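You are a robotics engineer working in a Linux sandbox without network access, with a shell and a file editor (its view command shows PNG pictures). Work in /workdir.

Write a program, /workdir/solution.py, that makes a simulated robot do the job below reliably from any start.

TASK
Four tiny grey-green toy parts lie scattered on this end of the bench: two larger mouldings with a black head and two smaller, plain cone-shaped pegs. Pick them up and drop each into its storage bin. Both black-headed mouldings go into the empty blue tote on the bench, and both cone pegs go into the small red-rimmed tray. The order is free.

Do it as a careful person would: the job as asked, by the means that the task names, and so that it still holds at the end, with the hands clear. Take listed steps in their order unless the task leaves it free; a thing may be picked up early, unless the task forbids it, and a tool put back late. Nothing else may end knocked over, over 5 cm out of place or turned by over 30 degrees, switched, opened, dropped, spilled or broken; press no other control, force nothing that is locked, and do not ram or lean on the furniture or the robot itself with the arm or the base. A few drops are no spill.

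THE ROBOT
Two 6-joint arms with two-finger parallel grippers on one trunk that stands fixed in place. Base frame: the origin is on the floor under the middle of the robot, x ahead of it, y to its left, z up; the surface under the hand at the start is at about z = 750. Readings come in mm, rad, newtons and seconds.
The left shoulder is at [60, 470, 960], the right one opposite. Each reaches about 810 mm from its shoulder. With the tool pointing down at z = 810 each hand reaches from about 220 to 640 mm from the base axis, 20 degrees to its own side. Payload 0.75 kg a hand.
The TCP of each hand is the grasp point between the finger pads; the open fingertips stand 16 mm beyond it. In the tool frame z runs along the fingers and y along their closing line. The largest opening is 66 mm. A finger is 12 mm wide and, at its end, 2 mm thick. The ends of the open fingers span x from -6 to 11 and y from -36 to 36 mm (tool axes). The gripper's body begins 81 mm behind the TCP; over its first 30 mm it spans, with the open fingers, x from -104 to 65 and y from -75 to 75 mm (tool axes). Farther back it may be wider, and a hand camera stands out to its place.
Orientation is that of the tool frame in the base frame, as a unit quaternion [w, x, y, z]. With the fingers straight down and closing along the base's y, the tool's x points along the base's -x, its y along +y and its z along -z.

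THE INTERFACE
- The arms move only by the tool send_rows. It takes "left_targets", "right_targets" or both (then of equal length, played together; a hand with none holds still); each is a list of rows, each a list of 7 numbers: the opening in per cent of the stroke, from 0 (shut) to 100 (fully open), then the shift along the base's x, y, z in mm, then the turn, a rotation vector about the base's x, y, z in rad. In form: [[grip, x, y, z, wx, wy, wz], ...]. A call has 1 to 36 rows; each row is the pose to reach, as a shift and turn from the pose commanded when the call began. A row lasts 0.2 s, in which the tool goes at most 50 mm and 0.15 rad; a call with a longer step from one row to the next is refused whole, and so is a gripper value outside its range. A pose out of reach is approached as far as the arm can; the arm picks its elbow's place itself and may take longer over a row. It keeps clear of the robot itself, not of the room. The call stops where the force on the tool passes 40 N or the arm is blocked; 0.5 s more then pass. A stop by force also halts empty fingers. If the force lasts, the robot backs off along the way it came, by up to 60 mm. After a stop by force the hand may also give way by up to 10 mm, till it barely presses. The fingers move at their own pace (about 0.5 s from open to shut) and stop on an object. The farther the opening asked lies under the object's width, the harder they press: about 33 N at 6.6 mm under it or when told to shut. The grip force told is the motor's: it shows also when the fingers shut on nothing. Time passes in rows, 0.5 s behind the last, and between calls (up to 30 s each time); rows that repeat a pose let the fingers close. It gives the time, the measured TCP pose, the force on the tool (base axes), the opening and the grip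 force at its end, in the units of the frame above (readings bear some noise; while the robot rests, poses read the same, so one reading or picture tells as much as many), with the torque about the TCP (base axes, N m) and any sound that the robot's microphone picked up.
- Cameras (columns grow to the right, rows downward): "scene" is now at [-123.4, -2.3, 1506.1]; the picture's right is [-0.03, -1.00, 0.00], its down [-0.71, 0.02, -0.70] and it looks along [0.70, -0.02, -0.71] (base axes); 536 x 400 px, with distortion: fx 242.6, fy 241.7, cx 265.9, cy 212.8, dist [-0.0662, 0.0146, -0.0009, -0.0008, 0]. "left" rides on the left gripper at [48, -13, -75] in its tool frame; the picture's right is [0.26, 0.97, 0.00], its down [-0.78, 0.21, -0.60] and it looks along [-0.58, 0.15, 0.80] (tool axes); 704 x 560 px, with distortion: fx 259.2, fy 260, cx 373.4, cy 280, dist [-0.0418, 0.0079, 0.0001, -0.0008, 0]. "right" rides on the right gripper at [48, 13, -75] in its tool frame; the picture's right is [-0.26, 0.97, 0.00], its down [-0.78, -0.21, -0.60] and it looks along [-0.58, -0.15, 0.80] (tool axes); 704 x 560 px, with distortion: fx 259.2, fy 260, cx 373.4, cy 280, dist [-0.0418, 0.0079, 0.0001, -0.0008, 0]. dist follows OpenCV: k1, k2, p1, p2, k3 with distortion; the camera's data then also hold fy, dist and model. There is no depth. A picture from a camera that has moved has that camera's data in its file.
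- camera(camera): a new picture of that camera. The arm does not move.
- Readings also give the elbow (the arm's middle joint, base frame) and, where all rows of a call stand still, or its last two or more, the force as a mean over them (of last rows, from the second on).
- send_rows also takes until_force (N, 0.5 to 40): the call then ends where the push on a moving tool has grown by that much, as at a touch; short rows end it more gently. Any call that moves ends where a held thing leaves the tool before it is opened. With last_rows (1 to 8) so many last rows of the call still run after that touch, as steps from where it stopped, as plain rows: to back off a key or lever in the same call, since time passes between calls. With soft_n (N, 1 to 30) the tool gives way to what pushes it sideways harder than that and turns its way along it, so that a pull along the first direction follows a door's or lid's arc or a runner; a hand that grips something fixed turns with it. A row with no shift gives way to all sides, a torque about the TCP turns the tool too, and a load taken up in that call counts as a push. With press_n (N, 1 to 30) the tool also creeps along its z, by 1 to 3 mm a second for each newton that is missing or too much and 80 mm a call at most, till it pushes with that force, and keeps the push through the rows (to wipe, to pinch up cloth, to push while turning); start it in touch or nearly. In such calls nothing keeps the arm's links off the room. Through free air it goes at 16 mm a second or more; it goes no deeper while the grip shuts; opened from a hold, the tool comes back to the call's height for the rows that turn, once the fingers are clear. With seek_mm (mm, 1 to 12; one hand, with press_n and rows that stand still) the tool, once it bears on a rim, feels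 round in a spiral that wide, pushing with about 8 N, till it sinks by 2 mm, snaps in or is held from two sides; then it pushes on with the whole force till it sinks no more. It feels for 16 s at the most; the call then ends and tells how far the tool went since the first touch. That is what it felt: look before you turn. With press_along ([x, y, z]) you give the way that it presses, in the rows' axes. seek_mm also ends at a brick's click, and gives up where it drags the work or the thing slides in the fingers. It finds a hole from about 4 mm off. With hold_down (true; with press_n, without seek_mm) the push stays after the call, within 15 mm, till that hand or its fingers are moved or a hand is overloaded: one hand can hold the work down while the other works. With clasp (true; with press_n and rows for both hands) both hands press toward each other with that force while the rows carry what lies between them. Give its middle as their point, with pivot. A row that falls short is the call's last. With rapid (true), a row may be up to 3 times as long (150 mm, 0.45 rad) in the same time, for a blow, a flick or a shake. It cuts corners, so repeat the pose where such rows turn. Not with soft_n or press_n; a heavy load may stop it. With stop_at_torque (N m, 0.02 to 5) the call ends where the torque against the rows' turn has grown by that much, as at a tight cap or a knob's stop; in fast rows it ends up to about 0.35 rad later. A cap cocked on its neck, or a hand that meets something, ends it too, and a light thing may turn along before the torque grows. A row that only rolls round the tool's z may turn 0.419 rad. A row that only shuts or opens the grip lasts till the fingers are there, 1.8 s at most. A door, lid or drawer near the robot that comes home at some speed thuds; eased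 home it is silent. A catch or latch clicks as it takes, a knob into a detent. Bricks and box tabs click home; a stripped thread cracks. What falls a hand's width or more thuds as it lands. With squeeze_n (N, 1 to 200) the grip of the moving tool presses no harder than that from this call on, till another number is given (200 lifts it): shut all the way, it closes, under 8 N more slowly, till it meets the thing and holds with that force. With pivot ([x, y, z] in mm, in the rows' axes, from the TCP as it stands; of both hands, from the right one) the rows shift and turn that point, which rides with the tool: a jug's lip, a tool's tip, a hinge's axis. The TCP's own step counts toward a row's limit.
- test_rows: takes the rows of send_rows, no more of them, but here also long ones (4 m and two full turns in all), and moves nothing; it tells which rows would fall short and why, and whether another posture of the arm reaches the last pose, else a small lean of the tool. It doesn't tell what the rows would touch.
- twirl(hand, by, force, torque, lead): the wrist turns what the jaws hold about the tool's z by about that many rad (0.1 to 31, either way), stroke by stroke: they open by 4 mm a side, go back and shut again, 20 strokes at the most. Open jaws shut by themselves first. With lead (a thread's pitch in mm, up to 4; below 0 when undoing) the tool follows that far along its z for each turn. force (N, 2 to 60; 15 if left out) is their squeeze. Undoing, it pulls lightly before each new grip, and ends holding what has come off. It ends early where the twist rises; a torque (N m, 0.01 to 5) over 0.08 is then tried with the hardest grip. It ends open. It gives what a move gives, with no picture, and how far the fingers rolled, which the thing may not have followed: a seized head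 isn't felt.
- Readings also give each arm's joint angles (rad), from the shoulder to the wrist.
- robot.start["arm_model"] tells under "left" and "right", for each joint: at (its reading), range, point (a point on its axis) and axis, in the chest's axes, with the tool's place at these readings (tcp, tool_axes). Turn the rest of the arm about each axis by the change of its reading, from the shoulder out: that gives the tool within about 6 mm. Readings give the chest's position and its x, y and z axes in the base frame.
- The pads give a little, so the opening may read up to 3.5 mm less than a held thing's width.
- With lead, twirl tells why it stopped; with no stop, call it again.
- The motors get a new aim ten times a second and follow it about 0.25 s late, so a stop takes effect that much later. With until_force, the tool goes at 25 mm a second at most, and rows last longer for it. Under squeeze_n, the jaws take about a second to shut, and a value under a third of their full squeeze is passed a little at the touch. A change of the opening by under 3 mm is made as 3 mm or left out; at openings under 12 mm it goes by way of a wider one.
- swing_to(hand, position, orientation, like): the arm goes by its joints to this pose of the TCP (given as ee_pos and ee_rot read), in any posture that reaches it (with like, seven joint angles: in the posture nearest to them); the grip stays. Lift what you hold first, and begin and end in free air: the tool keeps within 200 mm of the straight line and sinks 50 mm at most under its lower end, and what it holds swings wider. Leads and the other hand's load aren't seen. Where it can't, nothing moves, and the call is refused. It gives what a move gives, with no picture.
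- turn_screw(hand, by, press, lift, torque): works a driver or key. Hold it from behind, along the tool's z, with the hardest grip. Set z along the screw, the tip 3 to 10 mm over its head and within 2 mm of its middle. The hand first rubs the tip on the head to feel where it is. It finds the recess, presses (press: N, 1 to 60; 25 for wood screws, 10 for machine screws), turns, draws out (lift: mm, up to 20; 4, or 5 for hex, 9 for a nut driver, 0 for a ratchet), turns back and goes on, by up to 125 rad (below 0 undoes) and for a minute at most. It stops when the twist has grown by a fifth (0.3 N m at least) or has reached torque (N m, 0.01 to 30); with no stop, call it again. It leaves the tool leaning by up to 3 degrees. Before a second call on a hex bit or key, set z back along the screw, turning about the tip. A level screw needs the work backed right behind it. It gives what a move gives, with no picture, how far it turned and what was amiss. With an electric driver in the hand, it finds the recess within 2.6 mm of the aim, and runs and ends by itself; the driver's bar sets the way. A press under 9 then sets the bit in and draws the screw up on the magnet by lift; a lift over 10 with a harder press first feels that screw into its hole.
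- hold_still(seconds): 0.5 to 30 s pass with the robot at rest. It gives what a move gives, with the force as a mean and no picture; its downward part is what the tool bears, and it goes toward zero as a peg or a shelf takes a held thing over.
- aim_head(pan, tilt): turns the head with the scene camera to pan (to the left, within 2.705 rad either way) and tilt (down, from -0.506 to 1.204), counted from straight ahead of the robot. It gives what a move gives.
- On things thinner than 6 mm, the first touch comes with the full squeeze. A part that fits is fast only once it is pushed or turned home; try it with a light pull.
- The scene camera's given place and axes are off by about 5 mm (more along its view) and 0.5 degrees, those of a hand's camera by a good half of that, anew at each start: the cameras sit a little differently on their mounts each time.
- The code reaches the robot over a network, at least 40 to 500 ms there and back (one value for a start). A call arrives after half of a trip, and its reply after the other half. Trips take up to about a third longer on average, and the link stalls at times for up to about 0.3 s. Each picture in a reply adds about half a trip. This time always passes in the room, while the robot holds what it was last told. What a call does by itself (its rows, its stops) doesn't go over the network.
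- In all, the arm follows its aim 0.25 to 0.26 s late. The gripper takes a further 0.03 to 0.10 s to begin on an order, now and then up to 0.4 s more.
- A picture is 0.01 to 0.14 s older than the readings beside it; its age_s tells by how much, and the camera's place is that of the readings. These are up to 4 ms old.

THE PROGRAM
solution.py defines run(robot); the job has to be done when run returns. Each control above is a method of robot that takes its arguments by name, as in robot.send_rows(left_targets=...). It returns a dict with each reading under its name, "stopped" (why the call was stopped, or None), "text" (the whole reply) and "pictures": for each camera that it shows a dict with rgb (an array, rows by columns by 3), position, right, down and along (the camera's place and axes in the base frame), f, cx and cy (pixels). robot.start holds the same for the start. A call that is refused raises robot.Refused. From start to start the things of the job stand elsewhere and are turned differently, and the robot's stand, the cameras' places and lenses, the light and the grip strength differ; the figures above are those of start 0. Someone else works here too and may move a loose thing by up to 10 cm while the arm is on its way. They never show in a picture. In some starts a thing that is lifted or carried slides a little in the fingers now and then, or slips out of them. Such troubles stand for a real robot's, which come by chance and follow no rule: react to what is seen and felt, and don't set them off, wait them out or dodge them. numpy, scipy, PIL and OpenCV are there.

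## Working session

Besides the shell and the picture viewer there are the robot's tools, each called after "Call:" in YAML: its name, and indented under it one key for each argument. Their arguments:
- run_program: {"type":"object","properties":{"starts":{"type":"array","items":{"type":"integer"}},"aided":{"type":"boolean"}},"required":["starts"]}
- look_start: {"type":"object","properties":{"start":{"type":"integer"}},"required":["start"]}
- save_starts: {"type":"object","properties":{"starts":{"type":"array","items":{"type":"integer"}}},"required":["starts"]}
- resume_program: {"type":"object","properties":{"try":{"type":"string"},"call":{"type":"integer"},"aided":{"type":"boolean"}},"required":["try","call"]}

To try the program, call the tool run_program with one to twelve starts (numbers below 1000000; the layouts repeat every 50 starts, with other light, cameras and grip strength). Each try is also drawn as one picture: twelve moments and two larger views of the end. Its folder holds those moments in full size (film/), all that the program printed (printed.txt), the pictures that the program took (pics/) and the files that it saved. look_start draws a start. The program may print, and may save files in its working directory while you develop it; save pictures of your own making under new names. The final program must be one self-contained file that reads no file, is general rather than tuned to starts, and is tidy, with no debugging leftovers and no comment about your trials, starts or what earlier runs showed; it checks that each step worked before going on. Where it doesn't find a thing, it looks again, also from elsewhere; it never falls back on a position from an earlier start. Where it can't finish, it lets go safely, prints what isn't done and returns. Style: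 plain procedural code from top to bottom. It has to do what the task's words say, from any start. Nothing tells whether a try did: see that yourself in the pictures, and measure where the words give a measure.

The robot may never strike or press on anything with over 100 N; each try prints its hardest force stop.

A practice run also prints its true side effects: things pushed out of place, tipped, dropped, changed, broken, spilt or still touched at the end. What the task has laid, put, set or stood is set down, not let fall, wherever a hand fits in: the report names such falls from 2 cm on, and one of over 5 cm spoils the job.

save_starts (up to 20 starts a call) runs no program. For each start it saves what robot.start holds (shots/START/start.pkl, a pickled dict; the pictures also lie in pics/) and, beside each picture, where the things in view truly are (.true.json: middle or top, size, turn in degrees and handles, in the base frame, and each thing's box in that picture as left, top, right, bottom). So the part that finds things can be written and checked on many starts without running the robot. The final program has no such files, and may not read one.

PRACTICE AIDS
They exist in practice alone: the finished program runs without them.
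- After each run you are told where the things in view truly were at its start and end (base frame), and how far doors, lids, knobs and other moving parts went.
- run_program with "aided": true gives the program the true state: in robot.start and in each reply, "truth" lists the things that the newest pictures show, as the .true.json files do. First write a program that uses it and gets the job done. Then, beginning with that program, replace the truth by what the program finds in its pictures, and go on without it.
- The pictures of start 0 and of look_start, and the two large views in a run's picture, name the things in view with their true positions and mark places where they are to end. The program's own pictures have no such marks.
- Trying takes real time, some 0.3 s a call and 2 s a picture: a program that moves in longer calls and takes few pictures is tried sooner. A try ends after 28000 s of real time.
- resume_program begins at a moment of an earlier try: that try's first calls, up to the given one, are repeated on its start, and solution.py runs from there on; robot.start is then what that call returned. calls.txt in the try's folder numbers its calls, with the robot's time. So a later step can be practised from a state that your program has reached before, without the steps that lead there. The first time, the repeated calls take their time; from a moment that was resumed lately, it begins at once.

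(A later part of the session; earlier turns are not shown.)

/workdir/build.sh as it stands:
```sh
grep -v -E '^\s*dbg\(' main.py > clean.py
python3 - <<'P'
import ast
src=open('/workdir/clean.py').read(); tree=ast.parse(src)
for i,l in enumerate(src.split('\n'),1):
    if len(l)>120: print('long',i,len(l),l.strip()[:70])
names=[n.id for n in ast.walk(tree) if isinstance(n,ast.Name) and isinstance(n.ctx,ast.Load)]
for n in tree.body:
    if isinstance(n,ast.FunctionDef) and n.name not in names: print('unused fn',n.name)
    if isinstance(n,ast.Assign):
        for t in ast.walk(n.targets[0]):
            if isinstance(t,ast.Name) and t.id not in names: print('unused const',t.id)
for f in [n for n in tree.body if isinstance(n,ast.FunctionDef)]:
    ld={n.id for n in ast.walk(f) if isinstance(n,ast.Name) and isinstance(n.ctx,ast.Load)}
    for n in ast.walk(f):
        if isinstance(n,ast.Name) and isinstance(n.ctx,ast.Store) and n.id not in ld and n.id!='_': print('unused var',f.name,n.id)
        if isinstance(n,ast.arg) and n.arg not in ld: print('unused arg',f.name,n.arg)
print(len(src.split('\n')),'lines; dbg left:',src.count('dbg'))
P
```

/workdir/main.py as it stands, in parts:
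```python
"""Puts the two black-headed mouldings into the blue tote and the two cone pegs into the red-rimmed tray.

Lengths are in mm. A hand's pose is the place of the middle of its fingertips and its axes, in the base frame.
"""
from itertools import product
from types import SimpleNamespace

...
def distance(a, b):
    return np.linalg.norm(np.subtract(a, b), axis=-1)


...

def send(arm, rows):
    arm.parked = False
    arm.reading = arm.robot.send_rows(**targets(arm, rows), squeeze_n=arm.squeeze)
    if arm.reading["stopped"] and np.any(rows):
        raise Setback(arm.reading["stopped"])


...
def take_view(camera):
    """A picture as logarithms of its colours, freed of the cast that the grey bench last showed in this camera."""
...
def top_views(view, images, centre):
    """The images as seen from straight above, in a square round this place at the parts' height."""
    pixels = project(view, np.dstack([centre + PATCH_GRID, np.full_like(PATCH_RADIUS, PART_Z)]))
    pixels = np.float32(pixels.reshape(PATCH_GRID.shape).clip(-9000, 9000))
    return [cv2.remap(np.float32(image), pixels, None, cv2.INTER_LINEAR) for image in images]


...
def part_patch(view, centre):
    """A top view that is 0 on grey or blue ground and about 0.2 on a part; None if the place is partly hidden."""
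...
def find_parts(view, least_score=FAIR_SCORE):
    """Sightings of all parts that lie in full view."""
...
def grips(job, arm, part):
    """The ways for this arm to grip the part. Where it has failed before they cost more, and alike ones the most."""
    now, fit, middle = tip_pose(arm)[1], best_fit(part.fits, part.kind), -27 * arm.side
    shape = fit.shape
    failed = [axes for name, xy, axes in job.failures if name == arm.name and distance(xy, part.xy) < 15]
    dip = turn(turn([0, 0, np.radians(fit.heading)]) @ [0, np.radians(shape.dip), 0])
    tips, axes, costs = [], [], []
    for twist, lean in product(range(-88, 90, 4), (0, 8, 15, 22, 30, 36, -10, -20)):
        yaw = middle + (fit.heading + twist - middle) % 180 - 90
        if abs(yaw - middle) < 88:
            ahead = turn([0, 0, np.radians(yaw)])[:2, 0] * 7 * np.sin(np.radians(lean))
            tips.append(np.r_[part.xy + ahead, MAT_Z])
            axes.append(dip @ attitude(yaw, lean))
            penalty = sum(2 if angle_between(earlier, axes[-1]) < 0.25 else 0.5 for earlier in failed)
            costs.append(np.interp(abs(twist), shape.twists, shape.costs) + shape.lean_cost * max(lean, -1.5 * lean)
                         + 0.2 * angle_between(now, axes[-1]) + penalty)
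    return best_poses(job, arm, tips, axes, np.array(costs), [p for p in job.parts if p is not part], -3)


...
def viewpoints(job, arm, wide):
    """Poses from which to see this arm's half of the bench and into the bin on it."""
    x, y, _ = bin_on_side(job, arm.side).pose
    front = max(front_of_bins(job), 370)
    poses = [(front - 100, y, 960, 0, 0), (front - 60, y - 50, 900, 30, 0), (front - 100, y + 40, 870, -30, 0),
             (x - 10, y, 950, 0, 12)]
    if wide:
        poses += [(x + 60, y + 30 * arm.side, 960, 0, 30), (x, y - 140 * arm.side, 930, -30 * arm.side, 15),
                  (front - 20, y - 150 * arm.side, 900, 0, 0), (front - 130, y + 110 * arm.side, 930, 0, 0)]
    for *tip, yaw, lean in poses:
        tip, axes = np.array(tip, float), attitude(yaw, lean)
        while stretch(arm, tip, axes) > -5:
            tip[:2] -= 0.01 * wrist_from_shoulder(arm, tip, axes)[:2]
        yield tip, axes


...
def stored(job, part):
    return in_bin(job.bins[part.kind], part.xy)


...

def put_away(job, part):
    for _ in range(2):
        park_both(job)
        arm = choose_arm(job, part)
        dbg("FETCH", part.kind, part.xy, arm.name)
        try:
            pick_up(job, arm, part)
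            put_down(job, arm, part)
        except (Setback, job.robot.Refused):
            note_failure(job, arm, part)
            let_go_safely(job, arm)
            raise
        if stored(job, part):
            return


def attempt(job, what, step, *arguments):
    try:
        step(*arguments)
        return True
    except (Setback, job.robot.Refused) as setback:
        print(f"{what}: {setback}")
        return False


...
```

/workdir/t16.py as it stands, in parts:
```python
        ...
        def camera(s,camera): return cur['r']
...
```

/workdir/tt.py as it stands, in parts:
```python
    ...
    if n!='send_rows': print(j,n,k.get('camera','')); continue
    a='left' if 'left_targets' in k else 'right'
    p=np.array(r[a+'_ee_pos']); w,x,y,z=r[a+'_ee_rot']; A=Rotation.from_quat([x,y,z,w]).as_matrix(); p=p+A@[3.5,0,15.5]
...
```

```bash
cd /workdir; cp main.py main_v19.py; python3 - <<'E'
s=open('main.py').read()
def rep(old,new):
    global s
    assert s.count(old)==1,old
    s=s.replace(old,new)
rep('''red-rimmed tray.

Lengths are in mm.''','''red-rimmed tray.

The program works in rounds: it takes stock with the cameras, then moves each part that is not yet in its bin.
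It ends when a fresh stock-take shows all four parts stored.

Lengths are in mm.''')
rep('''    """The ways for this arm to grip the part. Where it has failed before they cost more, and alike ones the most."""''',
    '''    """The ways for this arm to grip the part, best first. Those like a failed grip at this place cost extra."""''')
rep('''def send(arm, rows):
''','''def send(arm, rows):
    """Plays the rows. A stop is a setback, unless only the fingers move: their hold is checked after lifting."""
''')
rep('''def put_away(job, part):
''','''def put_away(job, part):
    """Takes the part to its bin, by way of the other arm if need be."""
''')
rep('''def attempt(job, what, step, *arguments):
''','''# ---------------------------------------------------------------- the job

def attempt(job, what, step, *arguments):
''')
open('main.py','w').write(s)
E
bash build.sh; cp clean.py solution.py; python3 -c "import solution"; grep -n -i -E "open\(|pickle|truth|start [0-9]|trial|debug|TODO" solution.py; grep -n "#" solution.py | cut -c1-150; sed -n '/^def holding/,$p' solution.py
```

```text
unused fn run
1040 lines; dbg left: 0
16:# The bench
21:BINS_AREA = (530, 50), (230, 420)  # middle and half size of the stretch of bench that is searched for the bins
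26:# The robot; points of the hand are in its tool frame
40:FINGER = np.array([(-56, -28, 28, 25), (-10, -12, 14, 10), (15.5, -2.5, 9, 2.5)])  # z, least x, most x, thickness
42:# The ways a part can rest. It consists of convex pieces, each the hull of discs (x, y, height, radius).
43:# Its width between the fingers and the cost of that grip go by the twist from its x to the closing line.
44:# The hand tips along with its x by dip; leaning it further costs lean_cost a degree.
46:    SimpleNamespace(  # flat, x toward the head
51:    SimpleNamespace(  # lying, x toward the pin
56:    SimpleNamespace(  # standing on its oval base, x across the flat sides
61:FAINT_SCORE, FAIR_SCORE, CLEAR_SCORE = 0.6, 0.8, 0.88  # likeness to a shape: is still there, is a part, gives its place
72:# ---------------------------------------------------------------- poses and motion
206:# ---------------------------------------------------------------- pictures
277:# ---------------------------------------------------------------- calibration
326:# ---------------------------------------------------------------- finding the parts
421:# ---------------------------------------------------------------- finding the bins
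502:# ---------------------------------------------------------------- room and reach
658:# ---------------------------------------------------------------- taking stock
764:# ---------------------------------------------------------------- moving one part
1008:# ---------------------------------------------------------------- the job
1033:            if part.in_transit:  # it may lie anywhere now, so take stock before going on
def holding(arm):
    met = grip_width(arm) > arm.opening + 1.3 or arm.reading[arm.name + "_finger_force"] > 0.5
    return arm.squeeze == HOLD_N and met and grip_width(arm) < 20


def check_held(arm):
    if not holding(arm):
        raise Setback("it is not in the fingers")


def close_on(arm, fit):
    """Closes gently to just under the part's width, so that a part that slips is not wedged and shot out.

    The lower finger of a tipped hand leaves the bench as it closes, so such a hand touches down again on the way.
    """
    tip, axes = tip_pose(arm)
    twist = abs((np.degrees(np.arctan2(axes[1, 1], axes[0, 1])) - fit.heading + 90) % 180 - 90)
    width = np.interp(twist, fit.shape.twists, fit.shape.widths)
    if fit.shape.dip:
        set_opening(arm, width + 7)
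        touch_down(arm, tip[:2], axes)
    set_opening(arm, width - OVERLAP, HOLD_N)
    for _ in range(5):
        if grip_width(arm) > width + 1.5:
            nudge(arm, 1.5)
    if fit.shape.kind == "moulding" and grip_width(arm) < arm.opening + 1:
        set_opening(arm, EDGE_WIDTH - OVERLAP, HOLD_N)


def rise(arm, height):
    here, now = tip_pose(arm)
    move(arm, drawn_back(here, now, height), now, 6)


def pick_up(job, arm, part):
    """Grips and lifts the part. After a miss the hand rises before it opens: a finger may be resting on the part."""
    arm.opening = GRIP_OPENING
    for _ in range(6):
        arm.last_grip = lower_onto(job, arm, part)
        if arm.last_grip:
            close_on(arm, best_fit(part.fits, part.kind))
            rise(arm, 18)
            if holding(arm):
                return
            set_opening(arm, GRIP_OPENING)
        else:
            note_failure(job, arm, part)
    raise Setback("the fingers get no hold of it")


def set_down(arm, pose):
    """From above the pose: lowers the part till the fingertips are just clear of it, and opens them."""
    for height, step in ((30, 10), (14, 8), (RELEASE_GAP, 4)):
        move(arm, np.r_[pose.tip[:2], hover_z(pose, height)], pose.axes, step)
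    set_opening(arm, GRIP_OPENING)


def carry_low(job, arm, part, goal):
    """Takes the part toward the goal just above the bench while the way is clear, so that it cannot fall far."""
    here, now = tip_pose(arm)
    start = drawn_back(here, now, CARRY_Z - here[2])
    tips, axes = np.linspace(start, np.r_[goal, CARRY_Z], 40), np.array([now] * 40)
    roomy = room_for(job, tips, axes, [p for p in job.parts if p is not part]) > 25
    way = tips[np.logical_and.accumulate(roomy & (stretch(arm, tips, axes) < -10) & (wrist_bend(arm, tips, axes) > 12))]
    if len(way) and distance(way[-1], start) > 30:
        reach(arm, start, now, 6)
        move(arm, way[-1], now, 15)


def put_down(job, arm, part):
    """Carries the part over its bin, checks that the bin is still there, sets the part down and looks where it lies."""
    box, part.in_transit = job.bins[part.kind], True
    carry_low(job, arm, part, choose_release(job, arm, part).tip[:2])
    for _ in range(5):
        end = choose_release(job, arm, part)
        bound_for_bin = in_bin(box, end.tip[:2])
        travel(job, arm, np.r_[end.tip[:2], (box.rim if bound_for_bin else MAT_Z) + 40], end.axes)
        check_held(arm)
        follow_bins(job, look(arm))
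        if in_bin(box, end.tip[:2]) == bound_for_bin and room_for(job, end.tip, end.axes) > min(end.room, 16) - 5:
            break
    else:
        raise Setback("its bin does not stand still")
    set_down(arm, end)
    part.xy = end.tip[:2]
    reach(arm, end.tip + [0, 0, 100], end.axes, 12)
    sighting = sight_part(job, part, look(arm), 60)
    if sighting is None:
        raise Setback("it is not seen where it was let go")
    part.xy, part.fits, part.in_transit = sighting.xy, sighting.fits, False


def let_go_safely(job, arm):
    """After a setback: sets what the hand still holds back where it was taken from, and opens."""
    try:
        if holding(arm):
            travel(job, arm, arm.last_grip.tip + [0, 0, 45], arm.last_grip.axes)
            set_down(arm, arm.last_grip)
    finally:
        set_opening(arm, GRIP_OPENING)


def put_away(job, part):
    """Takes the part to its bin, by way of the other arm if need be."""
    for _ in range(2):
        park_both(job)
        arm = choose_arm(job, part)
        try:
            pick_up(job, arm, part)
            put_down(job, arm, part)
        except (Setback, job.robot.Refused):
            note_failure(job, arm, part)
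            let_go_safely(job, arm)
            raise
        if stored(job, part):
            return


# ---------------------------------------------------------------- the job

def attempt(job, what, step, *arguments):
    try:
        step(*arguments)
        return True
    except (Setback, job.robot.Refused) as setback:
        print(f"{what}: {setback}")
        return False


def run(robot):
    job = SimpleNamespace(robot=robot, arms=[new_arm(robot, "left", 1), new_arm(robot, "right", -1)], bins=new_bins(),
                          head=SimpleNamespace(robot=robot, name="scene", cast=(0, 0)), parts=[], failures=[])
    wide, fruitless = False, 0
    for rounds_left in reversed(range(ROUNDS)):
        if not attempt(job, "Taking stock", take_stock, job, wide):
            continue
        loose = [part for part in job.parts if not stored(job, part)]
        wide = len(job.parts) < 2 * EACH_KIND and not loose
        fruitless += wide
        if not rounds_left or fruitless > 2 or not (loose or wide):
            break
        for part in sorted(loose, key=lambda part: -part.xy[1]):
            attempt(job, f"Putting a {part.kind} away", put_away, job, part)
            if part.in_transit:  # it may lie anywhere now, so take stock before going on
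                break
    for arm in job.arms:
        attempt(job, f"Clearing the {arm.name} hand", park, arm)
    for kind, box in job.bins.items():
        count = sum(part.kind == kind and stored(job, part) for part in job.parts)
        print(f"{'Done' if count >= EACH_KIND else 'Not done'}: {count} of {EACH_KIND} {kind}s seen in the {box.name}.")
```

Call:
run_program:
  starts: [200,204,219,222,234,239]

```text
start 200: the program ran to its end; ended at 526 s after 357 calls; force stops 0; side effects: none; picture: runs/035_start200/film.png
truly, at the start (base frame, mm): black-headed moulding middle [416.0, 101.0, 757.0], turned -11.0 degrees; empty blue tote middle [526.0, -79.0, 786.0], turned -90.0 degrees; black-headed moulding middle [385.0, -114.0, 757.0], turned -48.0 degrees; cone peg middle [323.0, 180.0, 755.0], turned -90.0 degrees; small red tray middle [501.0, 212.0, 763.0], turned -90.0 degrees; cone peg middle [308.0, 254.0, 755.0], turned -20.0 degrees; red stop button of the right fume booth middle [458.0, 548.0, 985.0], slid to -0.0 (shut 0.0, open 4.0); green start button of the right fume booth middle [458.0, 554.0, 898.0], slid to -0.0 (shut 0.0, open 4.0)
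truly, at the end (base frame, mm): empty blue tote middle [527.0, -79.0, 786.0], turned -91.0 degrees; cone peg middle [500.0, 267.0, 758.0], turned -14.0 degrees; small red tray middle [501.0, 212.0, 763.0], turned -90.0 degrees; green start button of the right fume booth middle [458.0, 554.0, 898.0], slid to -0.0 (shut 0.0, open 4.0); fan speed knob of the right fume booth middle [455.0, 548.0, 820.0], turned to 0.0 degrees (shut 0.0, open 120.0)
truly, parts that move: red stop button of the right fume booth slides from 0 (shut) to 4 (open) mm: -0 at the start, -0 to -0 on the way, -0 at the end; green start button of the right fume booth slides from 0 (shut) to 4 (open) mm: -0 at the start, -0 to -0 on the way, -0 at the end; fan speed knob of the right fume booth turns from 0 (shut) to 120 (open) degrees: 0 at the start, 0 to 0 on the way, 0 at the end
Not done: 1 of 2 mouldings seen in the tote.
Done: 2 of 2 pegs seen in the tray.

start 204: the program ran to its end; ended at 466 s after 266 calls; force stops 0; side effects: none; picture: runs/035_start204/film.png
truly, at the start (base frame, mm): black-headed moulding middle [334.0, -71.0, 757.0], turned 146.0 degrees; empty blue tote middle [576.0, -79.0, 786.0], turned -90.0 degrees; black-headed moulding middle [445.0, -64.0, 757.0], turned -3.0 degrees; cone peg middle [373.0, 180.0, 755.0], turned -90.0 degrees; small red tray middle [551.0, 213.0, 763.0], turned -90.0 degrees; cone peg middle [358.0, 254.0, 755.0], turned -20.0 degrees; red stop button of the right fume booth middle [508.0, 548.0, 985.0], slid to -0.0 (shut 0.0, open 4.0)
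truly, at the end (base frame, mm): empty blue tote middle [576.0, -79.0, 786.0], turned -90.0 degrees; black-headed moulding middle [620.0, -118.0, 758.0], turned 2.0 degrees; cone peg middle [554.0, 176.0, 758.0], turned -5.0 degrees; small red tray middle [551.0, 213.0, 763.0], turned -90.0 degrees; cone peg middle [552.0, 216.0, 758.0], turned -34.0 degrees; green start button of the right fume booth middle [508.0, 554.0, 898.0], slid to -0.0 (shut 0.0, open 4.0); fan speed knob of the right fume booth middle [505.0, 548.0, 820.0], turned to 0.0 degrees (shut 0.0, open 120.0)
truly, parts that move: red stop button of the right fume booth slides from 0 (shut) to 4 (open) mm: -0 at the start, -0 to -0 on the way, -0 at the end; green start button of the right fume booth slides from 0 (shut) to 4 (open) mm: -0 at the start, -0 to -0 on the way, -0 at the end; fan speed knob of the right fume booth turns from 0 (shut) to 120 (open) degrees: 0 at the start, 0 to 0 on the way, 0 at the end
Done: 2 of 2 mouldings seen in the tote.
Done: 2 of 2 pegs seen in the tray.

start 219: the program ran to its end; ended at 355 s after 274 calls; force stops 0; side effects: none; picture: runs/035_start219/film.png
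truly, at the start (base frame, mm): black-headed moulding middle [252.0, 116.0, 757.0], turned 71.0 degrees; empty blue tote middle [476.0, -29.0, 786.0], turned -90.0 degrees; black-headed moulding middle [340.0, -70.0, 757.0], turned -94.0 degrees; cone peg middle [273.0, 230.0, 755.0], turned -90.0 degrees; small red tray middle [451.0, 262.0, 763.0], turned -90.0 degrees; cone peg middle [258.0, 304.0, 755.0], turned -20.0 degrees; red stop button of the right fume booth middle [408.0, 598.0, 985.0], slid to -0.0 (shut 0.0, open 4.0); green start button of the right fume booth middle [408.0, 604.0, 898.0], slid to -0.0 (shut 0.0, open 4.0); fan speed knob of the right fume booth middle [405.0, 598.0, 820.0], turned to 0.0 degrees (shut 0.0, open 120.0)
truly, at the end (base frame, mm): black-headed moulding middle [450.0, 44.0, 760.0], turned 87.0 degrees; empty blue tote middle [476.0, -29.0, 786.0], turned -90.0 degrees; cone peg middle [461.0, 249.0, 757.0], turned -140.0 degrees; small red tray middle [451.0, 262.0, 763.0], turned -90.0 degrees; cone peg middle [433.0, 284.0, 758.0], turned 144.0 degrees; green start button of the right fume booth middle [408.0, 604.0, 898.0], slid to -0.0 (shut 0.0, open 4.0); fan speed knob of the right fume booth middle [405.0, 598.0, 820.0], turned to 0.0 degrees (shut 0.0, open 120.0)
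truly, parts that move: red stop button of the right fume booth slides from 0 (shut) to 4 (open) mm: -0 at the start, -0 to -0 on the way, -0 at the end; green start button of the right fume booth slides from 0 (shut) to 4 (open) mm: -0 at the start, -0 to -0 on the way, -0 at the end; fan speed knob of the right fume booth turns from 0 (shut) to 120 (open) degrees: 0 at the start, 0 to 0 on the way, 0 at the end
Done: 2 of 2 mouldings seen in the tote.
Done: 2 of 2 pegs seen in the tray.

start 222: the program ran to its end; ended at 448 s after 255 calls; force stops 0; side effects: none; picture: runs/035_start222/film.png
truly, at the start (base frame, mm): black-headed moulding middle [343.0, 135.0, 757.0], turned -127.0 degrees; empty blue tote middle [476.0, -29.0, 786.0], turned -90.0 degrees; black-headed moulding middle [335.0, 14.0, 757.0], turned -174.0 degrees; cone peg middle [273.0, 230.0, 755.0], turned -90.0 degrees; small red tray middle [451.0, 262.0, 763.0], turned -90.0 degrees; cone peg middle [258.0, 304.0, 755.0], turned -20.0 degrees; red stop button of the right fume booth middle [408.0, 598.0, 985.0], slid to -0.0 (shut 0.0, open 4.0); green start button of the right fume booth middle [408.0, 604.0, 898.0], slid to -0.0 (shut 0.0, open 4.0); fan speed knob of the right fume booth middle [405.0, 598.0, 820.0], turned to 0.0 degrees (shut 0.0, open 120.0); steel paint mask with 4 windows middle [375.0, 760.0, 759.0], turned -90.0 degrees
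truly, at the end (base frame, mm): black-headed moulding middle [450.0, 33.0, 760.0], turned 92.0 degrees; empty blue tote middle [479.0, -32.0, 786.0], turned -91.0 degrees; cone peg middle [474.0, 229.0, 757.0], turned 98.0 degrees; small red tray middle [451.0, 262.0, 763.0], turned -90.0 degrees; cone peg middle [442.0, 279.0, 758.0], turned -12.0 degrees; green start button of the right fume booth middle [408.0, 604.0, 898.0], slid to -0.0 (shut 0.0, open 4.0); fan speed knob of the right fume booth middle [405.0, 598.0, 820.0], turned to 0.0 degrees (shut 0.0, open 120.0)
truly, parts that move: red stop button of the right fume booth slides from 0 (shut) to 4 (open) mm: -0 at the start, -0 to -0 on the way, -0 at the end; green start button of the right fume booth slides from 0 (shut) to 4 (open) mm: -0 at the start, -0 to -0 on the way, -0 at the end; fan speed knob of the right fume booth turns from 0 (shut) to 120 (open) degrees: 0 at the start, 0 to 0 on the way, 0 at the end
Done: 2 of 2 mouldings seen in the tote.
Done: 2 of 2 pegs seen in the tray.

start 234: the program ran to its end; ended at 465 s after 331 calls; force stops 0; side effects: none; picture: runs/035_start234/film.png
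truly, at the start (base frame, mm): black-headed moulding middle [392.0, 70.0, 757.0], turned 179.0 degrees; empty blue tote middle [526.0, -79.0, 786.0], turned -90.0 degrees; black-headed moulding middle [377.0, -36.0, 757.0], turned -82.0 degrees; cone peg middle [323.0, 180.0, 755.0], turned -90.0 degrees; small red tray middle [501.0, 213.0, 763.0], turned -90.0 degrees; cone peg middle [308.0, 254.0, 755.0], turned -20.0 degrees; red stop button of the right fume booth middle [458.0, 548.0, 985.0], slid to -0.0 (shut 0.0, open 4.0); green start button of the right fume booth middle [458.0, 554.0, 898.0], slid to -0.0 (shut 0.0, open 4.0); fan speed knob of the right fume booth middle [455.0, 548.0, 820.0], turned to 0.0 degrees (shut 0.0, open 120.0); steel paint mask with 4 windows middle [425.0, 710.0, 759.0], turned -90.0 degrees
truly, at the end (base frame, mm): empty blue tote middle [526.0, -79.0, 786.0], turned -90.0 degrees; black-headed moulding middle [519.0, -88.0, 760.0], turned -6.0 degrees; cone peg middle [491.0, 199.0, 758.0], turned 5.0 degrees; small red tray middle [501.0, 212.0, 763.0], turned -90.0 degrees; cone peg middle [496.0, 219.0, 763.0], turned -14.0 degrees; steel paint mask with 4 windows middle [425.0, 710.0, 759.0], turned -90.0 degrees
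truly, parts that move: red stop button of the right fume booth slides from 0 (shut) to 4 (open) mm: -0 at the start, -0 to -0 on the way, -0 at the end; green start button of the right fume booth slides from 0 (shut) to 4 (open) mm: -0 at the start, -0 to -0 on the way, -0 at the end; fan speed knob of the right fume booth turns from 0 (shut) to 120 (open) degrees: 0 at the start, 0 to 0 on the way, 0 at the end
Putting a peg away: it is not seen where it was let go
Done: 2 of 2 mouldings seen in the tote.
Done: 2 of 2 pegs seen in the tray.

start 239: the program ran to its end; ended at 425 s after 278 calls; force stops 0; side effects: none; picture: runs/035_start239/film.png
truly, at the start (base frame, mm): black-headed moulding middle [318.0, 84.0, 757.0], turned 72.0 degrees; empty blue tote middle [476.0, -79.0, 786.0], turned -90.0 degrees; black-headed moulding middle [325.0, -58.0, 757.0], turned 74.0 degrees; cone peg middle [273.0, 180.0, 755.0], turned -90.0 degrees; small red tray middle [451.0, 212.0, 763.0], turned -90.0 degrees; cone peg middle [258.0, 254.0, 755.0], turned -20.0 degrees; red stop button of the right fume booth middle [408.0, 548.0, 985.0], slid to -0.0 (shut 0.0, open 4.0); green start button of the right fume booth middle [408.0, 554.0, 898.0], slid to -0.0 (shut 0.0, open 4.0)
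truly, at the end (base frame, mm): black-headed moulding middle [466.0, -103.0, 760.0], turned 93.0 degrees; empty blue tote middle [476.0, -79.0, 786.0], turned -90.0 degrees; black-headed moulding middle [517.0, -104.0, 759.0], turned 92.0 degrees; cone peg middle [461.0, 129.0, 757.0], turned 29.0 degrees; small red tray middle [451.0, 212.0, 763.0], turned -90.0 degrees; cone peg middle [451.0, 221.0, 758.0], turned -14.0 degrees; green start button of the right fume booth middle [408.0, 554.0, 898.0], slid to -0.0 (shut 0.0, open 4.0); fan speed knob of the right fume booth middle [405.0, 548.0, 820.0], turned to 0.0 degrees (shut 0.0, open 120.0); steel paint mask with 4 windows middle [375.0, 710.0, 759.0], turned -90.0 degrees
truly, parts that move: red stop button of the right fume booth slides from 0 (shut) to 4 (open) mm: -0 at the start, -0 to -0 on the way, -0 at the end; green start button of the right fume booth slides from 0 (shut) to 4 (open) mm: -0 at the start, -0 to -0 on the way, -0 at the end; fan speed knob of the right fume booth turns from 0 (shut) to 120 (open) degrees: 0 at the start, 0 to 0 on the way, 0 at the end
Putting a peg away: stopped in row 5 (left hand): the held thing left the tool; the commanded pose is now the measured one
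Done: 2 of 2 mouldings seen in the tote.
Done: 2 of 2 pegs seen in the tray.
```

```bash
cd /workdir; ls runs/035_start200/pics | grep png | tr '\n' ' '; head -c 700 runs/035_start200/calls.txt; echo; sed -n 170,200p runs/035_start200/calls.txt | cut -c1-200
```

```text
000_left.png 000_right.png 000_scene.png 004_scene.png 006_left.png 009_left.png 011_left.png 014_left.png 018_right.png 020_right.png 023_right.png 026_right.png 036_left.png 037_scene.png 040_left.png 043_left.png 045_left.png 060_left.png 082_left.png 083_scene.png 092_left.png 101_left.png 102_scene.png 105_left.png 106_scene.png 109_left.png 111_left.png 114_left.png 130_left.png 154_left.png 155_scene.png 163_left.png 175_right.png 176_scene.png 179_right.png 181_right.png 183_right.png 202_right.png 212_right.png 213_scene.png 220_right.png 232_right.png 233_scene.png 236_right.png 238_right.png 240_right.png 254_right.png 264_right.png 265_scene.png 272_right.png 277_scene.png 279_left.png 281_left.png 284_left.png 287_left.png 292_right.png 294_right.png 296_right.png 299_right.png 303_scene.png 306_left.png 308_left.png 311_left.png 314_left.png 319_left.png 322_left.png 324_left.png 327_left.png 330_right.png 333_right.png 335_right.png 338_right.png 341_right.png 343_right.png 345_right.png 348_right.png 351_scene.png 354_left.png 356_left.png 359_left.png 362_left.png 365_left.png 369_left.png 371_left.png 374_left.png 377_right.png 379_right.png 381_right.png 385_right.png 388_right.png 391_right.png 393_right.png 396_right.png 1 2.9 s send_rows
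2 6.4 s send_rows
3 6.6 s camera
4 9.8 s send_rows
5 10.0 s camera
6 12.4 s send_rows
7 12.6 s camera
8 16.0 s send_rows
9 16.2 s camera
10 19.2 s send_rows
11 19.4 s camera
12 24.2 s send_rows
13 27.7 s send_rows
14 27.9 s camera
15 30.3 s send_rows
16 30.5 s camera
17 34.0 s send_rows
18 34.2 s camera
19 37.0 s send_rows
20 38.3 s send_rows
21 38.6 s camera
22 43.9 s send_rows
23 45.2 s send_rows
24 45.4 s test_rows
25 46.0 s test_rows
26 46.3 s test_rows
27 48.9 s send_rows
28 50.2 s send_rows
29 50.4 s camera
30 50.7 s camera
31 51.9 s test_rows
32 53.6 s send_rows
33 53.8 s camera
34 56.2 s send_rows
35 56.5 s camera
36 58.2 s send_rows
37 58.5 s camera
38 60.1 s send_
170 236.1 s send_rows
171 237.4 s send_rows
172 238.7 s send_rows
173 240.1 s send_rows
174 240.3 s camera
175 243.7 s send_rows
176 245.2 s send_rows
177 247.1 s send_rows
178 247.7 s test_rows
179 248.3 s test_rows
180 251.6 s send_rows
181 254.9 s send_rows
182 256.2 s send_rows
183 256.5 s camera
184 256.8 s camera
185 260.0 s send_rows
186 261.7 s send_rows
187 263.2 s send_rows
188 264.7 s send_rows
189 267.6 s send_rows
190 269.3 s send_rows
191 269.6 s camera
192 271.7 s send_rows
193 275.4 s send_rows
194 276.7 s send_rows
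195 276.9 s test_rows
196 277.5 s test_rows
197 277.8 s test_rows
198 278.4 s test_rows
199 278.6 s test_rows
200 282.7 s send_rows
```

View /workdir/runs/035_start200/film.png

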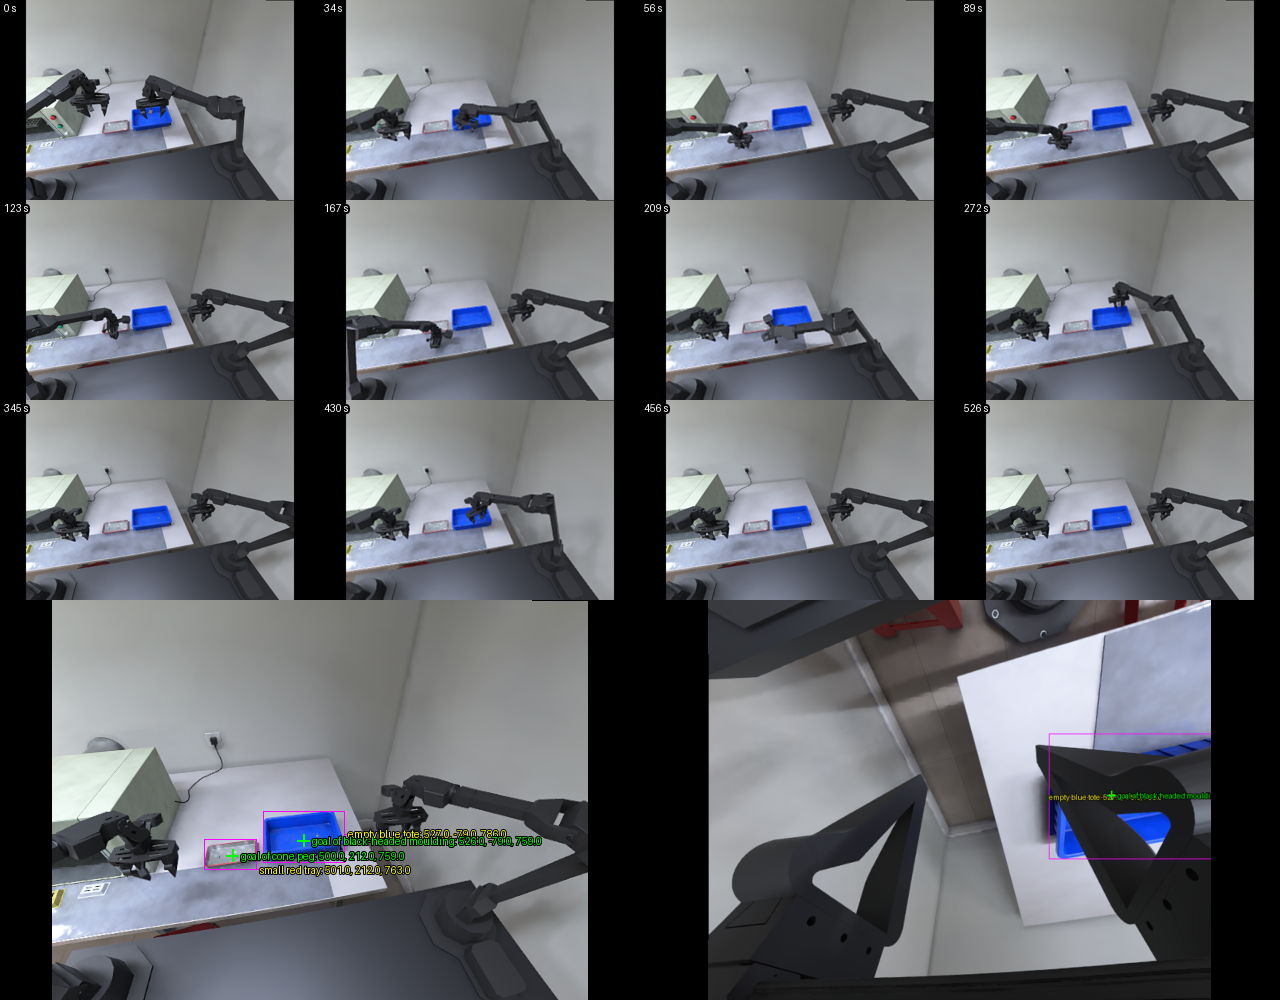

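```bash
cd /workdir; python3 - <<'E'
import cv2,numpy as np
ims=[]
for n in ('212','220','264','272','299','388'):
    im=cv2.imread('runs/035_start200/pics/%s_right.png'%n)[20:380,100:620]; cv2.putText(im,n,(3,20),0,0.7,(0,255,255),2); ims.append(im)
cv2.imwrite('v.png',np.vstack([np.hstack(ims[:3]),np.hstack(ims[3:])]))
E
```

```text
(no output)
```

View /workdir/v.png

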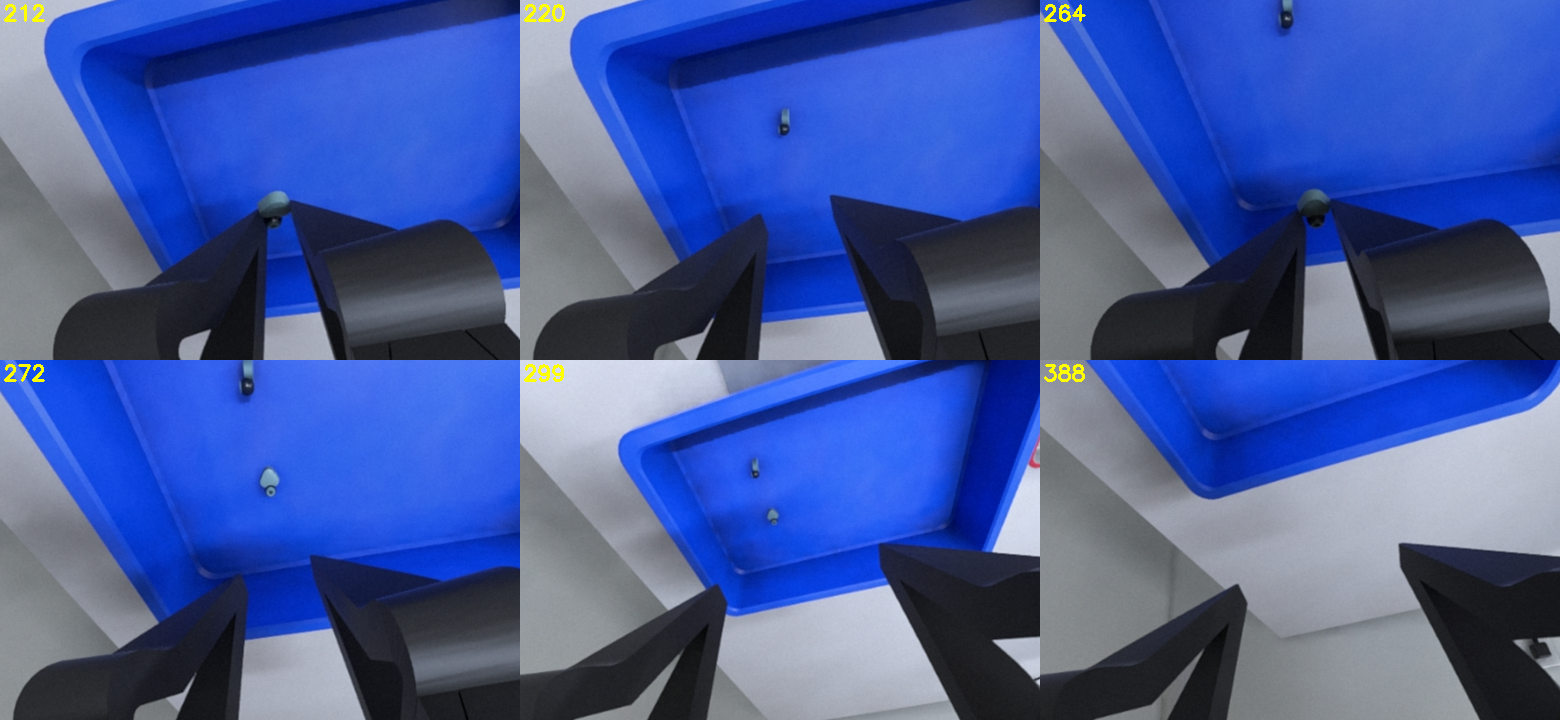

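```bash
cd /workdir; cat runs/035_start200/pics/220_right.json | head -c 600; echo; cat > t21.py <<'E'
import json,numpy as np,cv2,sys,main as M
from types import SimpleNamespace as NS
np.set_printoptions(precision=1,suppress=True,linewidth=200)
M.dbg=lambda *a:print(*a)
def load(run,n):
    p=json.load(open(f'runs/{run}/pics/{n}.json')); p['rgb']=cv2.imread(f'runs/{run}/pics/{n}.png')[...,::-1]
    cam=NS(name='c',cast=(0,0),robot=NS(camera=lambda camera:{'pictures':{'c':p}}))
    return M.take_view(cam),p
if __name__=='__main__':
    T=[]
    for n in ('220','272','294','296','299','338','341'):
        v,p=load('035_start200',n+'_right'); print(n,v.place)
        S=[s for s in M.find_parts(v,0.4) if s.xy[0]>540]
        for s in S[:1]:
            pa=M.part_patch(v,s.xy); rgb=np.dstack(M.top_views(v,[p['rgb'][...,c] for c in (2,1,0)],s.xy))
            T.append(cv2.resize(np.vstack([rgb,np.dstack([pa/0.22*255]*3)]).astype(np.uint8),None,fx=2,fy=2))
    cv2.imwrite('v.png',np.hstack(T))
E
python3 t21.py; python3 - <<'E'
import pickle,glob
# resting poses of mouldings ever seen in the logs
from collections import Counter
c=Counter(); ex={}
for run in glob.glob('runs/0*'):
    try: L=pickle.load(open(run+'/log.pkl','rb'))
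    except Exception: continue
    if not isinstance(L,list) or not isinstance(L[0],tuple): continue
    seen=set()
    for j,e in enumerate(L):
        if len(e)!=3 or not isinstance(e[2],dict) or e[0]!='camera': continue
        for t in e[2].get('truth',[]):
            if 'mould' in t['name'] and t['centre'][2]<766 and t['tilt']>40:
                key=(t['tilt']//5*5,t['centre'][2])
                if key not in seen: seen.add(key); ex.setdefault(key,[]).append((run[5:],j,t['centre'],t['size']))
for k in sorted(ex): print(k,ex[k][:3])
E
```

```text
{"position": [462.3, -136.0, 955.7], "right": [0.1587, 0.9868, 0.0302], "down": [0.7911, -0.1453, 0.5942], "along": [0.5907, -0.0705, -0.8038], "f": 259.2, "cx": 373.4, "cy": 280.0, "fy": 260.0, "dist": [-0.0418, 0.0079, 0.0001, -0.0008, 0], "model": "radial", "age_s": 0.049}
220 [ 462.3 -136.   955.7]
   blob [ 490.1 -140.3] d 201 m 0.82 164 p 0.84 172 s 0.86 76 
   blob [ 493.1 -141.4] d 201 m 0.69 136 p 0.83 164 s 0.93 64 half
   blob [ 486.2 -139.4] d 201 m 0.53 316 p 0.69 288 s 0.86 78 half
272 [ 492.  -141.1  938.2]
   blob [ 544.3 -140.8] d 189 m 0.99 356 p 0.88 0 s 0.72 2 
   blob [ 490.  -143.1] d 182 m 0.78 160 p 0.82 170 s 0.85 76 
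   blob [ 492.7 -143.8] d 182 m 0.68 314 p 0.82 162 s 0.92 66 half
   blob [ 485.9 -142.2] d 182 m 0.54 118 p 0.62 306 s 0.80 42 half
294 [ 334.7 -122.6  989.9]
   blob [ 535.8 -127.9] d 309 m 0.67 116 p 0.75 122 s 0.63 4 
   blob [ 540.4 -127.9] d 310 m 0.56 88 p 0.78 112 s 0.56 0 half
   blob [ 535.6 -127.4] d 307 m 0.59 100 p 0.82 56 s 0.57 176 half
296 [299.4   5.8 959.6]
   blob [ 537.9 -130.1] d 340 m 0.97 352 p 0.94 164 s 0.91 126 
299 [ 410.4 -107.1 1033.4]
   blob [ 543.6 -135.1] d 308 m 1.00 356 p 0.92 354 s 0.84 176 
338 [ 411.5 -105.8 1034.9]
   blob [ 543.9 -134.9] d 309 m 1.00 356 p 0.92 354 s 0.83 156 
341 [ 474.2 -119.6 1018.4]
(85, 762.0) [('013_start4', 308, [549.0, -156.0, 762.0], [18.0, 13.0, 7.0])]
(90, 759.0) [('023_start113', 273, [473.0, -123.0, 759.0], [18.0, 13.0, 7.0])]
(160, 760.0) [('013_start23', 263, [531.0, -87.0, 760.0], [18.0, 13.0, 7.0])]
(165, 756.0) [('023_start113', 237, [372.0, -84.0, 756.0], [18.0, 13.0, 7.0])]
(165, 760.0) [('033_start173', 183, [543.0, -112.0, 760.0], [18.0, 13.0, 7.0]), ('034_start188', 243, [545.0, -154.0, 760.0], [18.0, 13.0, 7.0])]
```

View /workdir/v.png

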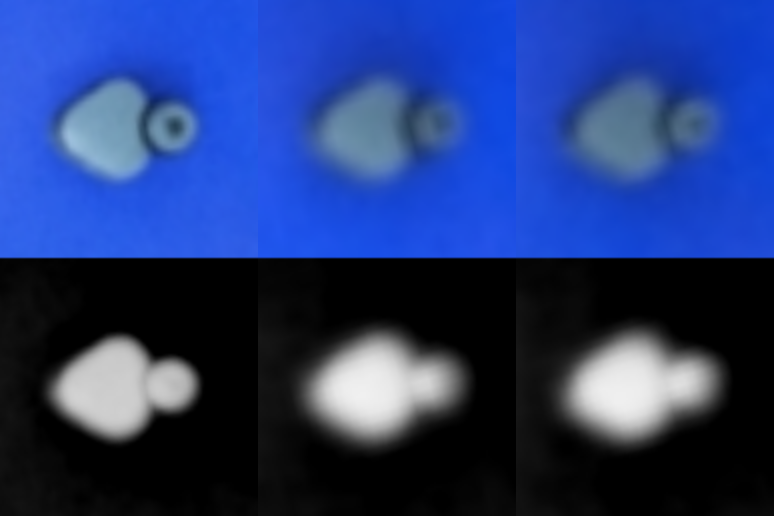

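```bash
cd /workdir; cat > t22.py <<'E'
from t21 import *
import pickle
def fromlog(run,j):
    L=pickle.load(open(f'runs/{run}/log.pkl','rb')); c=L[j][1]['camera']; p=dict(L[j][2]['pictures'][c]); p['rgb']=cv2.imdecode(p['rgb'],1)
    cam=NS(name='c',cast=(0,0),robot=NS(camera=lambda camera:{'pictures':{'c':p}}))
    return M.take_view(cam),p,L
def tile(v,p,xy):
    pa=M.part_patch(v,np.array(xy,float)); rgb=np.dstack(M.top_views(v,[p['rgb'][...,c] for c in (2,1,0)],np.array(xy,float)))
    if pa is None: pa=rgb[...,0]*0
    return cv2.resize(np.vstack([rgb,np.dstack([pa/0.22*255]*3)]).astype(np.uint8),None,fx=2,fy=2)
if __name__=='__main__':
    T=[]
    for n,xy in (('220',(490,-140)),('272',(490,-143)),('299',(491,-136))):
        v,p=load('035_start200',n+'_right'); T.append(tile(v,p,xy))
        cy,bl=M.top_views(v,(v.green-v.red,v.blue-v.green),np.array(xy,float)); k=np.unravel_index(bl.argmin(),bl.shape); print(n,'least blue',bl[k],'cyan',cy[k],'ground',np.median(bl),np.median(cy))
    for run,j in (('013_start4',308),('023_start113',273),('033_start173',183)):
        v,p,L=fromlog(run,j); t=[t for t in L[j][2]['truth'] if 'mould' in t['name'] and t['tilt']>40][0]; print(run,t)
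        S=M.find_parts(v,0.3); xy=min([s.xy for s in S],key=lambda xy:M.distance(xy,t['centre'][:2]),default=t['centre'][:2]); T.append(tile(v,p,xy))
    cv2.imwrite('v.png',np.hstack(T))
E
python3 t22.py
```

```text
220 least blue 0.119686544 cyan 0.26163596 ground 0.81389856 0.5286427
272 least blue 0.0 cyan 0.0 ground 0.7686202 0.43833262
299 least blue 0.16425474 cyan 0.24261291 ground 0.8514622 0.5946076
013_start4 {'name': 'black-headed moulding', 'centre': [549.0, -156.0, 762.0], 'size': [18.0, 13.0, 7.0], 'yaw': 98.0, 'tilt': 89, 'foot_top_z': [752.0, 772.0]}
   blob [ 612.3 -132.1] d 234 m 0.99 0 p 0.88 180 s 0.82 4 
   blob [ 551.8 -165.4] d 211 m 0.88 292 p 0.83 136 s 0.76 8 
   blob [ 554.6 -170.3] d 211 m 0.62 166 p 0.80 36 s 0.91 68 half
   blob [ 551.7 -162.8] d 211 m 0.82 152 p 0.89 138 s 0.90 46 half
023_start113 {'name': 'black-headed moulding', 'centre': [473.0, -123.0, 759.0], 'size': [18.0, 13.0, 7.0], 'yaw': -153.0, 'tilt': 90, 'foot_top_z': [749.0, 768.0]}
   blob [405.5  95.4] d 294 m 0.96 32 p 0.82 240 s 0.76 116 
   blob [ 470.5 -121.5] d 263 m 0.93 208 p 0.95 8 s 0.90 128 
033_start173 {'name': 'black-headed moulding', 'centre': [543.0, -112.0, 760.0], 'size': [18.0, 13.0, 7.0], 'yaw': -121.0, 'tilt': 166, 'foot_top_z': [754.0, 765.0]}
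   blob [ 542.6 -104. ] d 204 m 0.98 238 p 0.86 62 s 0.71 28 
```

View /workdir/v.png

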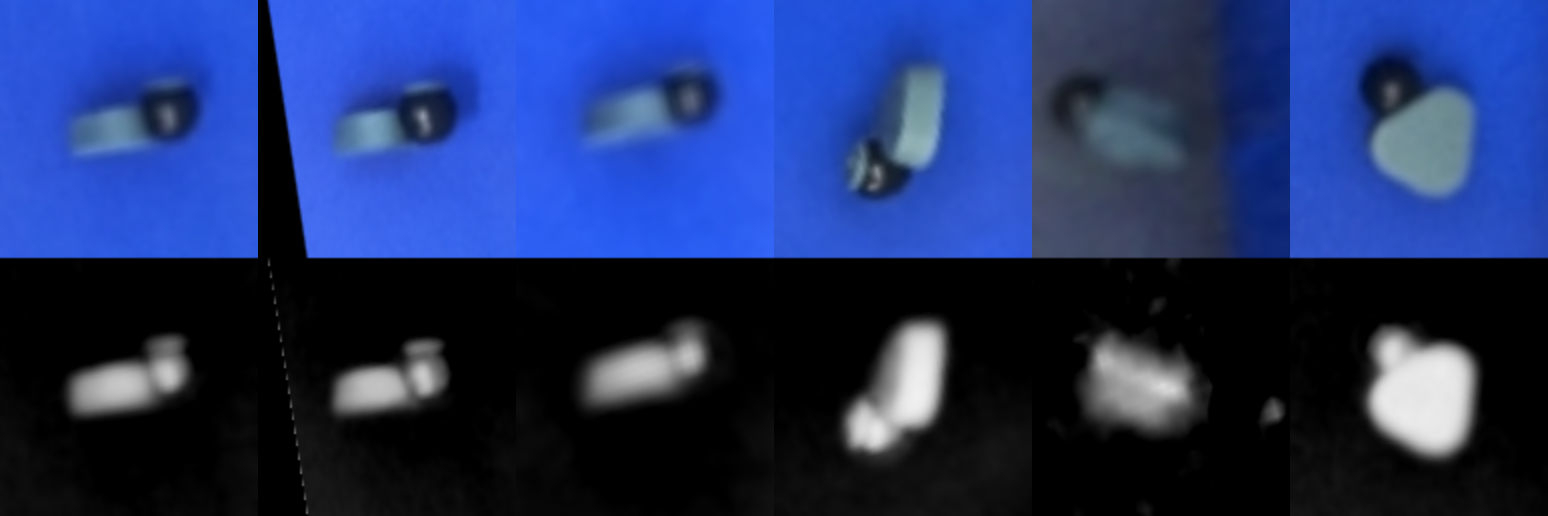

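```bash
cd /workdir; python3 - <<'E'
s=open('main.py').read()
old='''                  (front - 20, y - 150 * arm.side, 900, 0, 0), (front - 130, y + 110 * arm.side, 930, 0, 0)]
'''
new='''                  (front - 20, y - 150 * arm.side, 900, 0, 0), (front - 130, y + 110 * arm.side, 930, 0, 0),
                  (x - 10, y + 60 * arm.side, 870, 0, 8), (x + 40, y + 20 * arm.side, 870, 0, 20)]
'''
assert old in s
open('main.py','w').write(s.replace(old,new))
import pickle,glob,numpy as np
from scipy.spatial.transform import Rotation
np.set_printoptions(precision=0,suppress=True)
for run in sorted(glob.glob('runs/03[1234]_*')):
    L=pickle.load(open(run+'/log.pkl','rb')); last={}
    for j,(n,k,r) in enumerate(L):
        for t in r.get('truth',[]):
            if 'tote' in t['name'] or 'red tray' in t['name']:
                v=np.r_[t['centre'][:2],t['yaw']]; o=last.setdefault(t['name'],v)
                if np.abs(v-o).sum()>1.5:
                    a='left' if 'left_targets' in k else 'right'; p=np.array(r.get(a+'_ee_pos',[0,0,0])); w,x,y,z=r.get(a+'_ee_rot',[1,0,0,0]); A=Rotation.from_quat([x,y,z,w]).as_matrix()
                    print(run[5:],j,n,t['name'][-4:],o,'->',v,a,p+A@[3.5,0,15.5],Rotation.from_matrix(A@np.diag([-1,1,-1])).as_euler('ZYX',degrees=True)); last[t['name']]=v
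E
grep -n "test_rows\|camera" runs/035_start200/calls.txt | sed -n '58,70p' | tr '\n' ';'
```

```text
031_start58 68 send_rows tray [501. 212. -90.] -> [499. 214. -90.] left [491. 201. 833.] [-13.   2.  -1.]
031_start62 65 send_rows tray [501. 212. -90.] -> [500. 213. -90.] left [494. 200. 830.] [-14.   1.   3.]
184:184 256.8 s camera;191:191 269.6 s camera;195:195 276.9 s test_rows;196:196 277.5 s test_rows;197:197 277.8 s test_rows;198:198 278.4 s test_rows;199:199 278.6 s test_rows;202:202 284.2 s camera;203:203 284.5 s camera;204:204 286.6 s test_rows;206:206 288.8 s camera;208:208 291.0 s camera;210:210 293.0 s camera;
```

```bash
cd /workdir; sed -n 236,250p runs/035_start200/calls.txt | tr '\n' ';'; python3 - <<'E'
import pickle
L=pickle.load(open('runs/034_start154/log.pkl','rb')); m=L[0][2]['arm_model']
import json,numpy as np
m=json.loads(json.dumps(m,default=lambda a:np.asarray(a).tolist()))
shim='''

_run2 = run
def run(robot):
    if "left" not in robot.start.get("pictures", {}) or "arm_model" not in robot.start:
        class R:
            Refused = robot.Refused
            def __getattr__(s, n): return getattr(robot, n)
        r = R(); st = dict(robot.start); st.setdefault("arm_model", %r)
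        st["pictures"] = {c: robot.camera(camera=c)["pictures"][c] for c in ("left", "right")}
        r.start = st
        return _run2(r)
    return _run2(robot)
'''%m
open('shim.py','w').write(shim)
E
cat main.py rec.py shim.py > solution.py; python3 -c "import solution"
```

```text
236 330.9 s send_rows;237 332.5 s send_rows;238 335.2 s send_rows;239 336.7 s send_rows;240 336.9 s camera;241 339.1 s send_rows;242 343.1 s send_rows;243 344.6 s send_rows;244 344.8 s camera;245 347.7 s send_rows;246 347.9 s camera;247 350.3 s send_rows;248 350.7 s camera;249 354.1 s send_rows;250 355.4 s send_rows;
```

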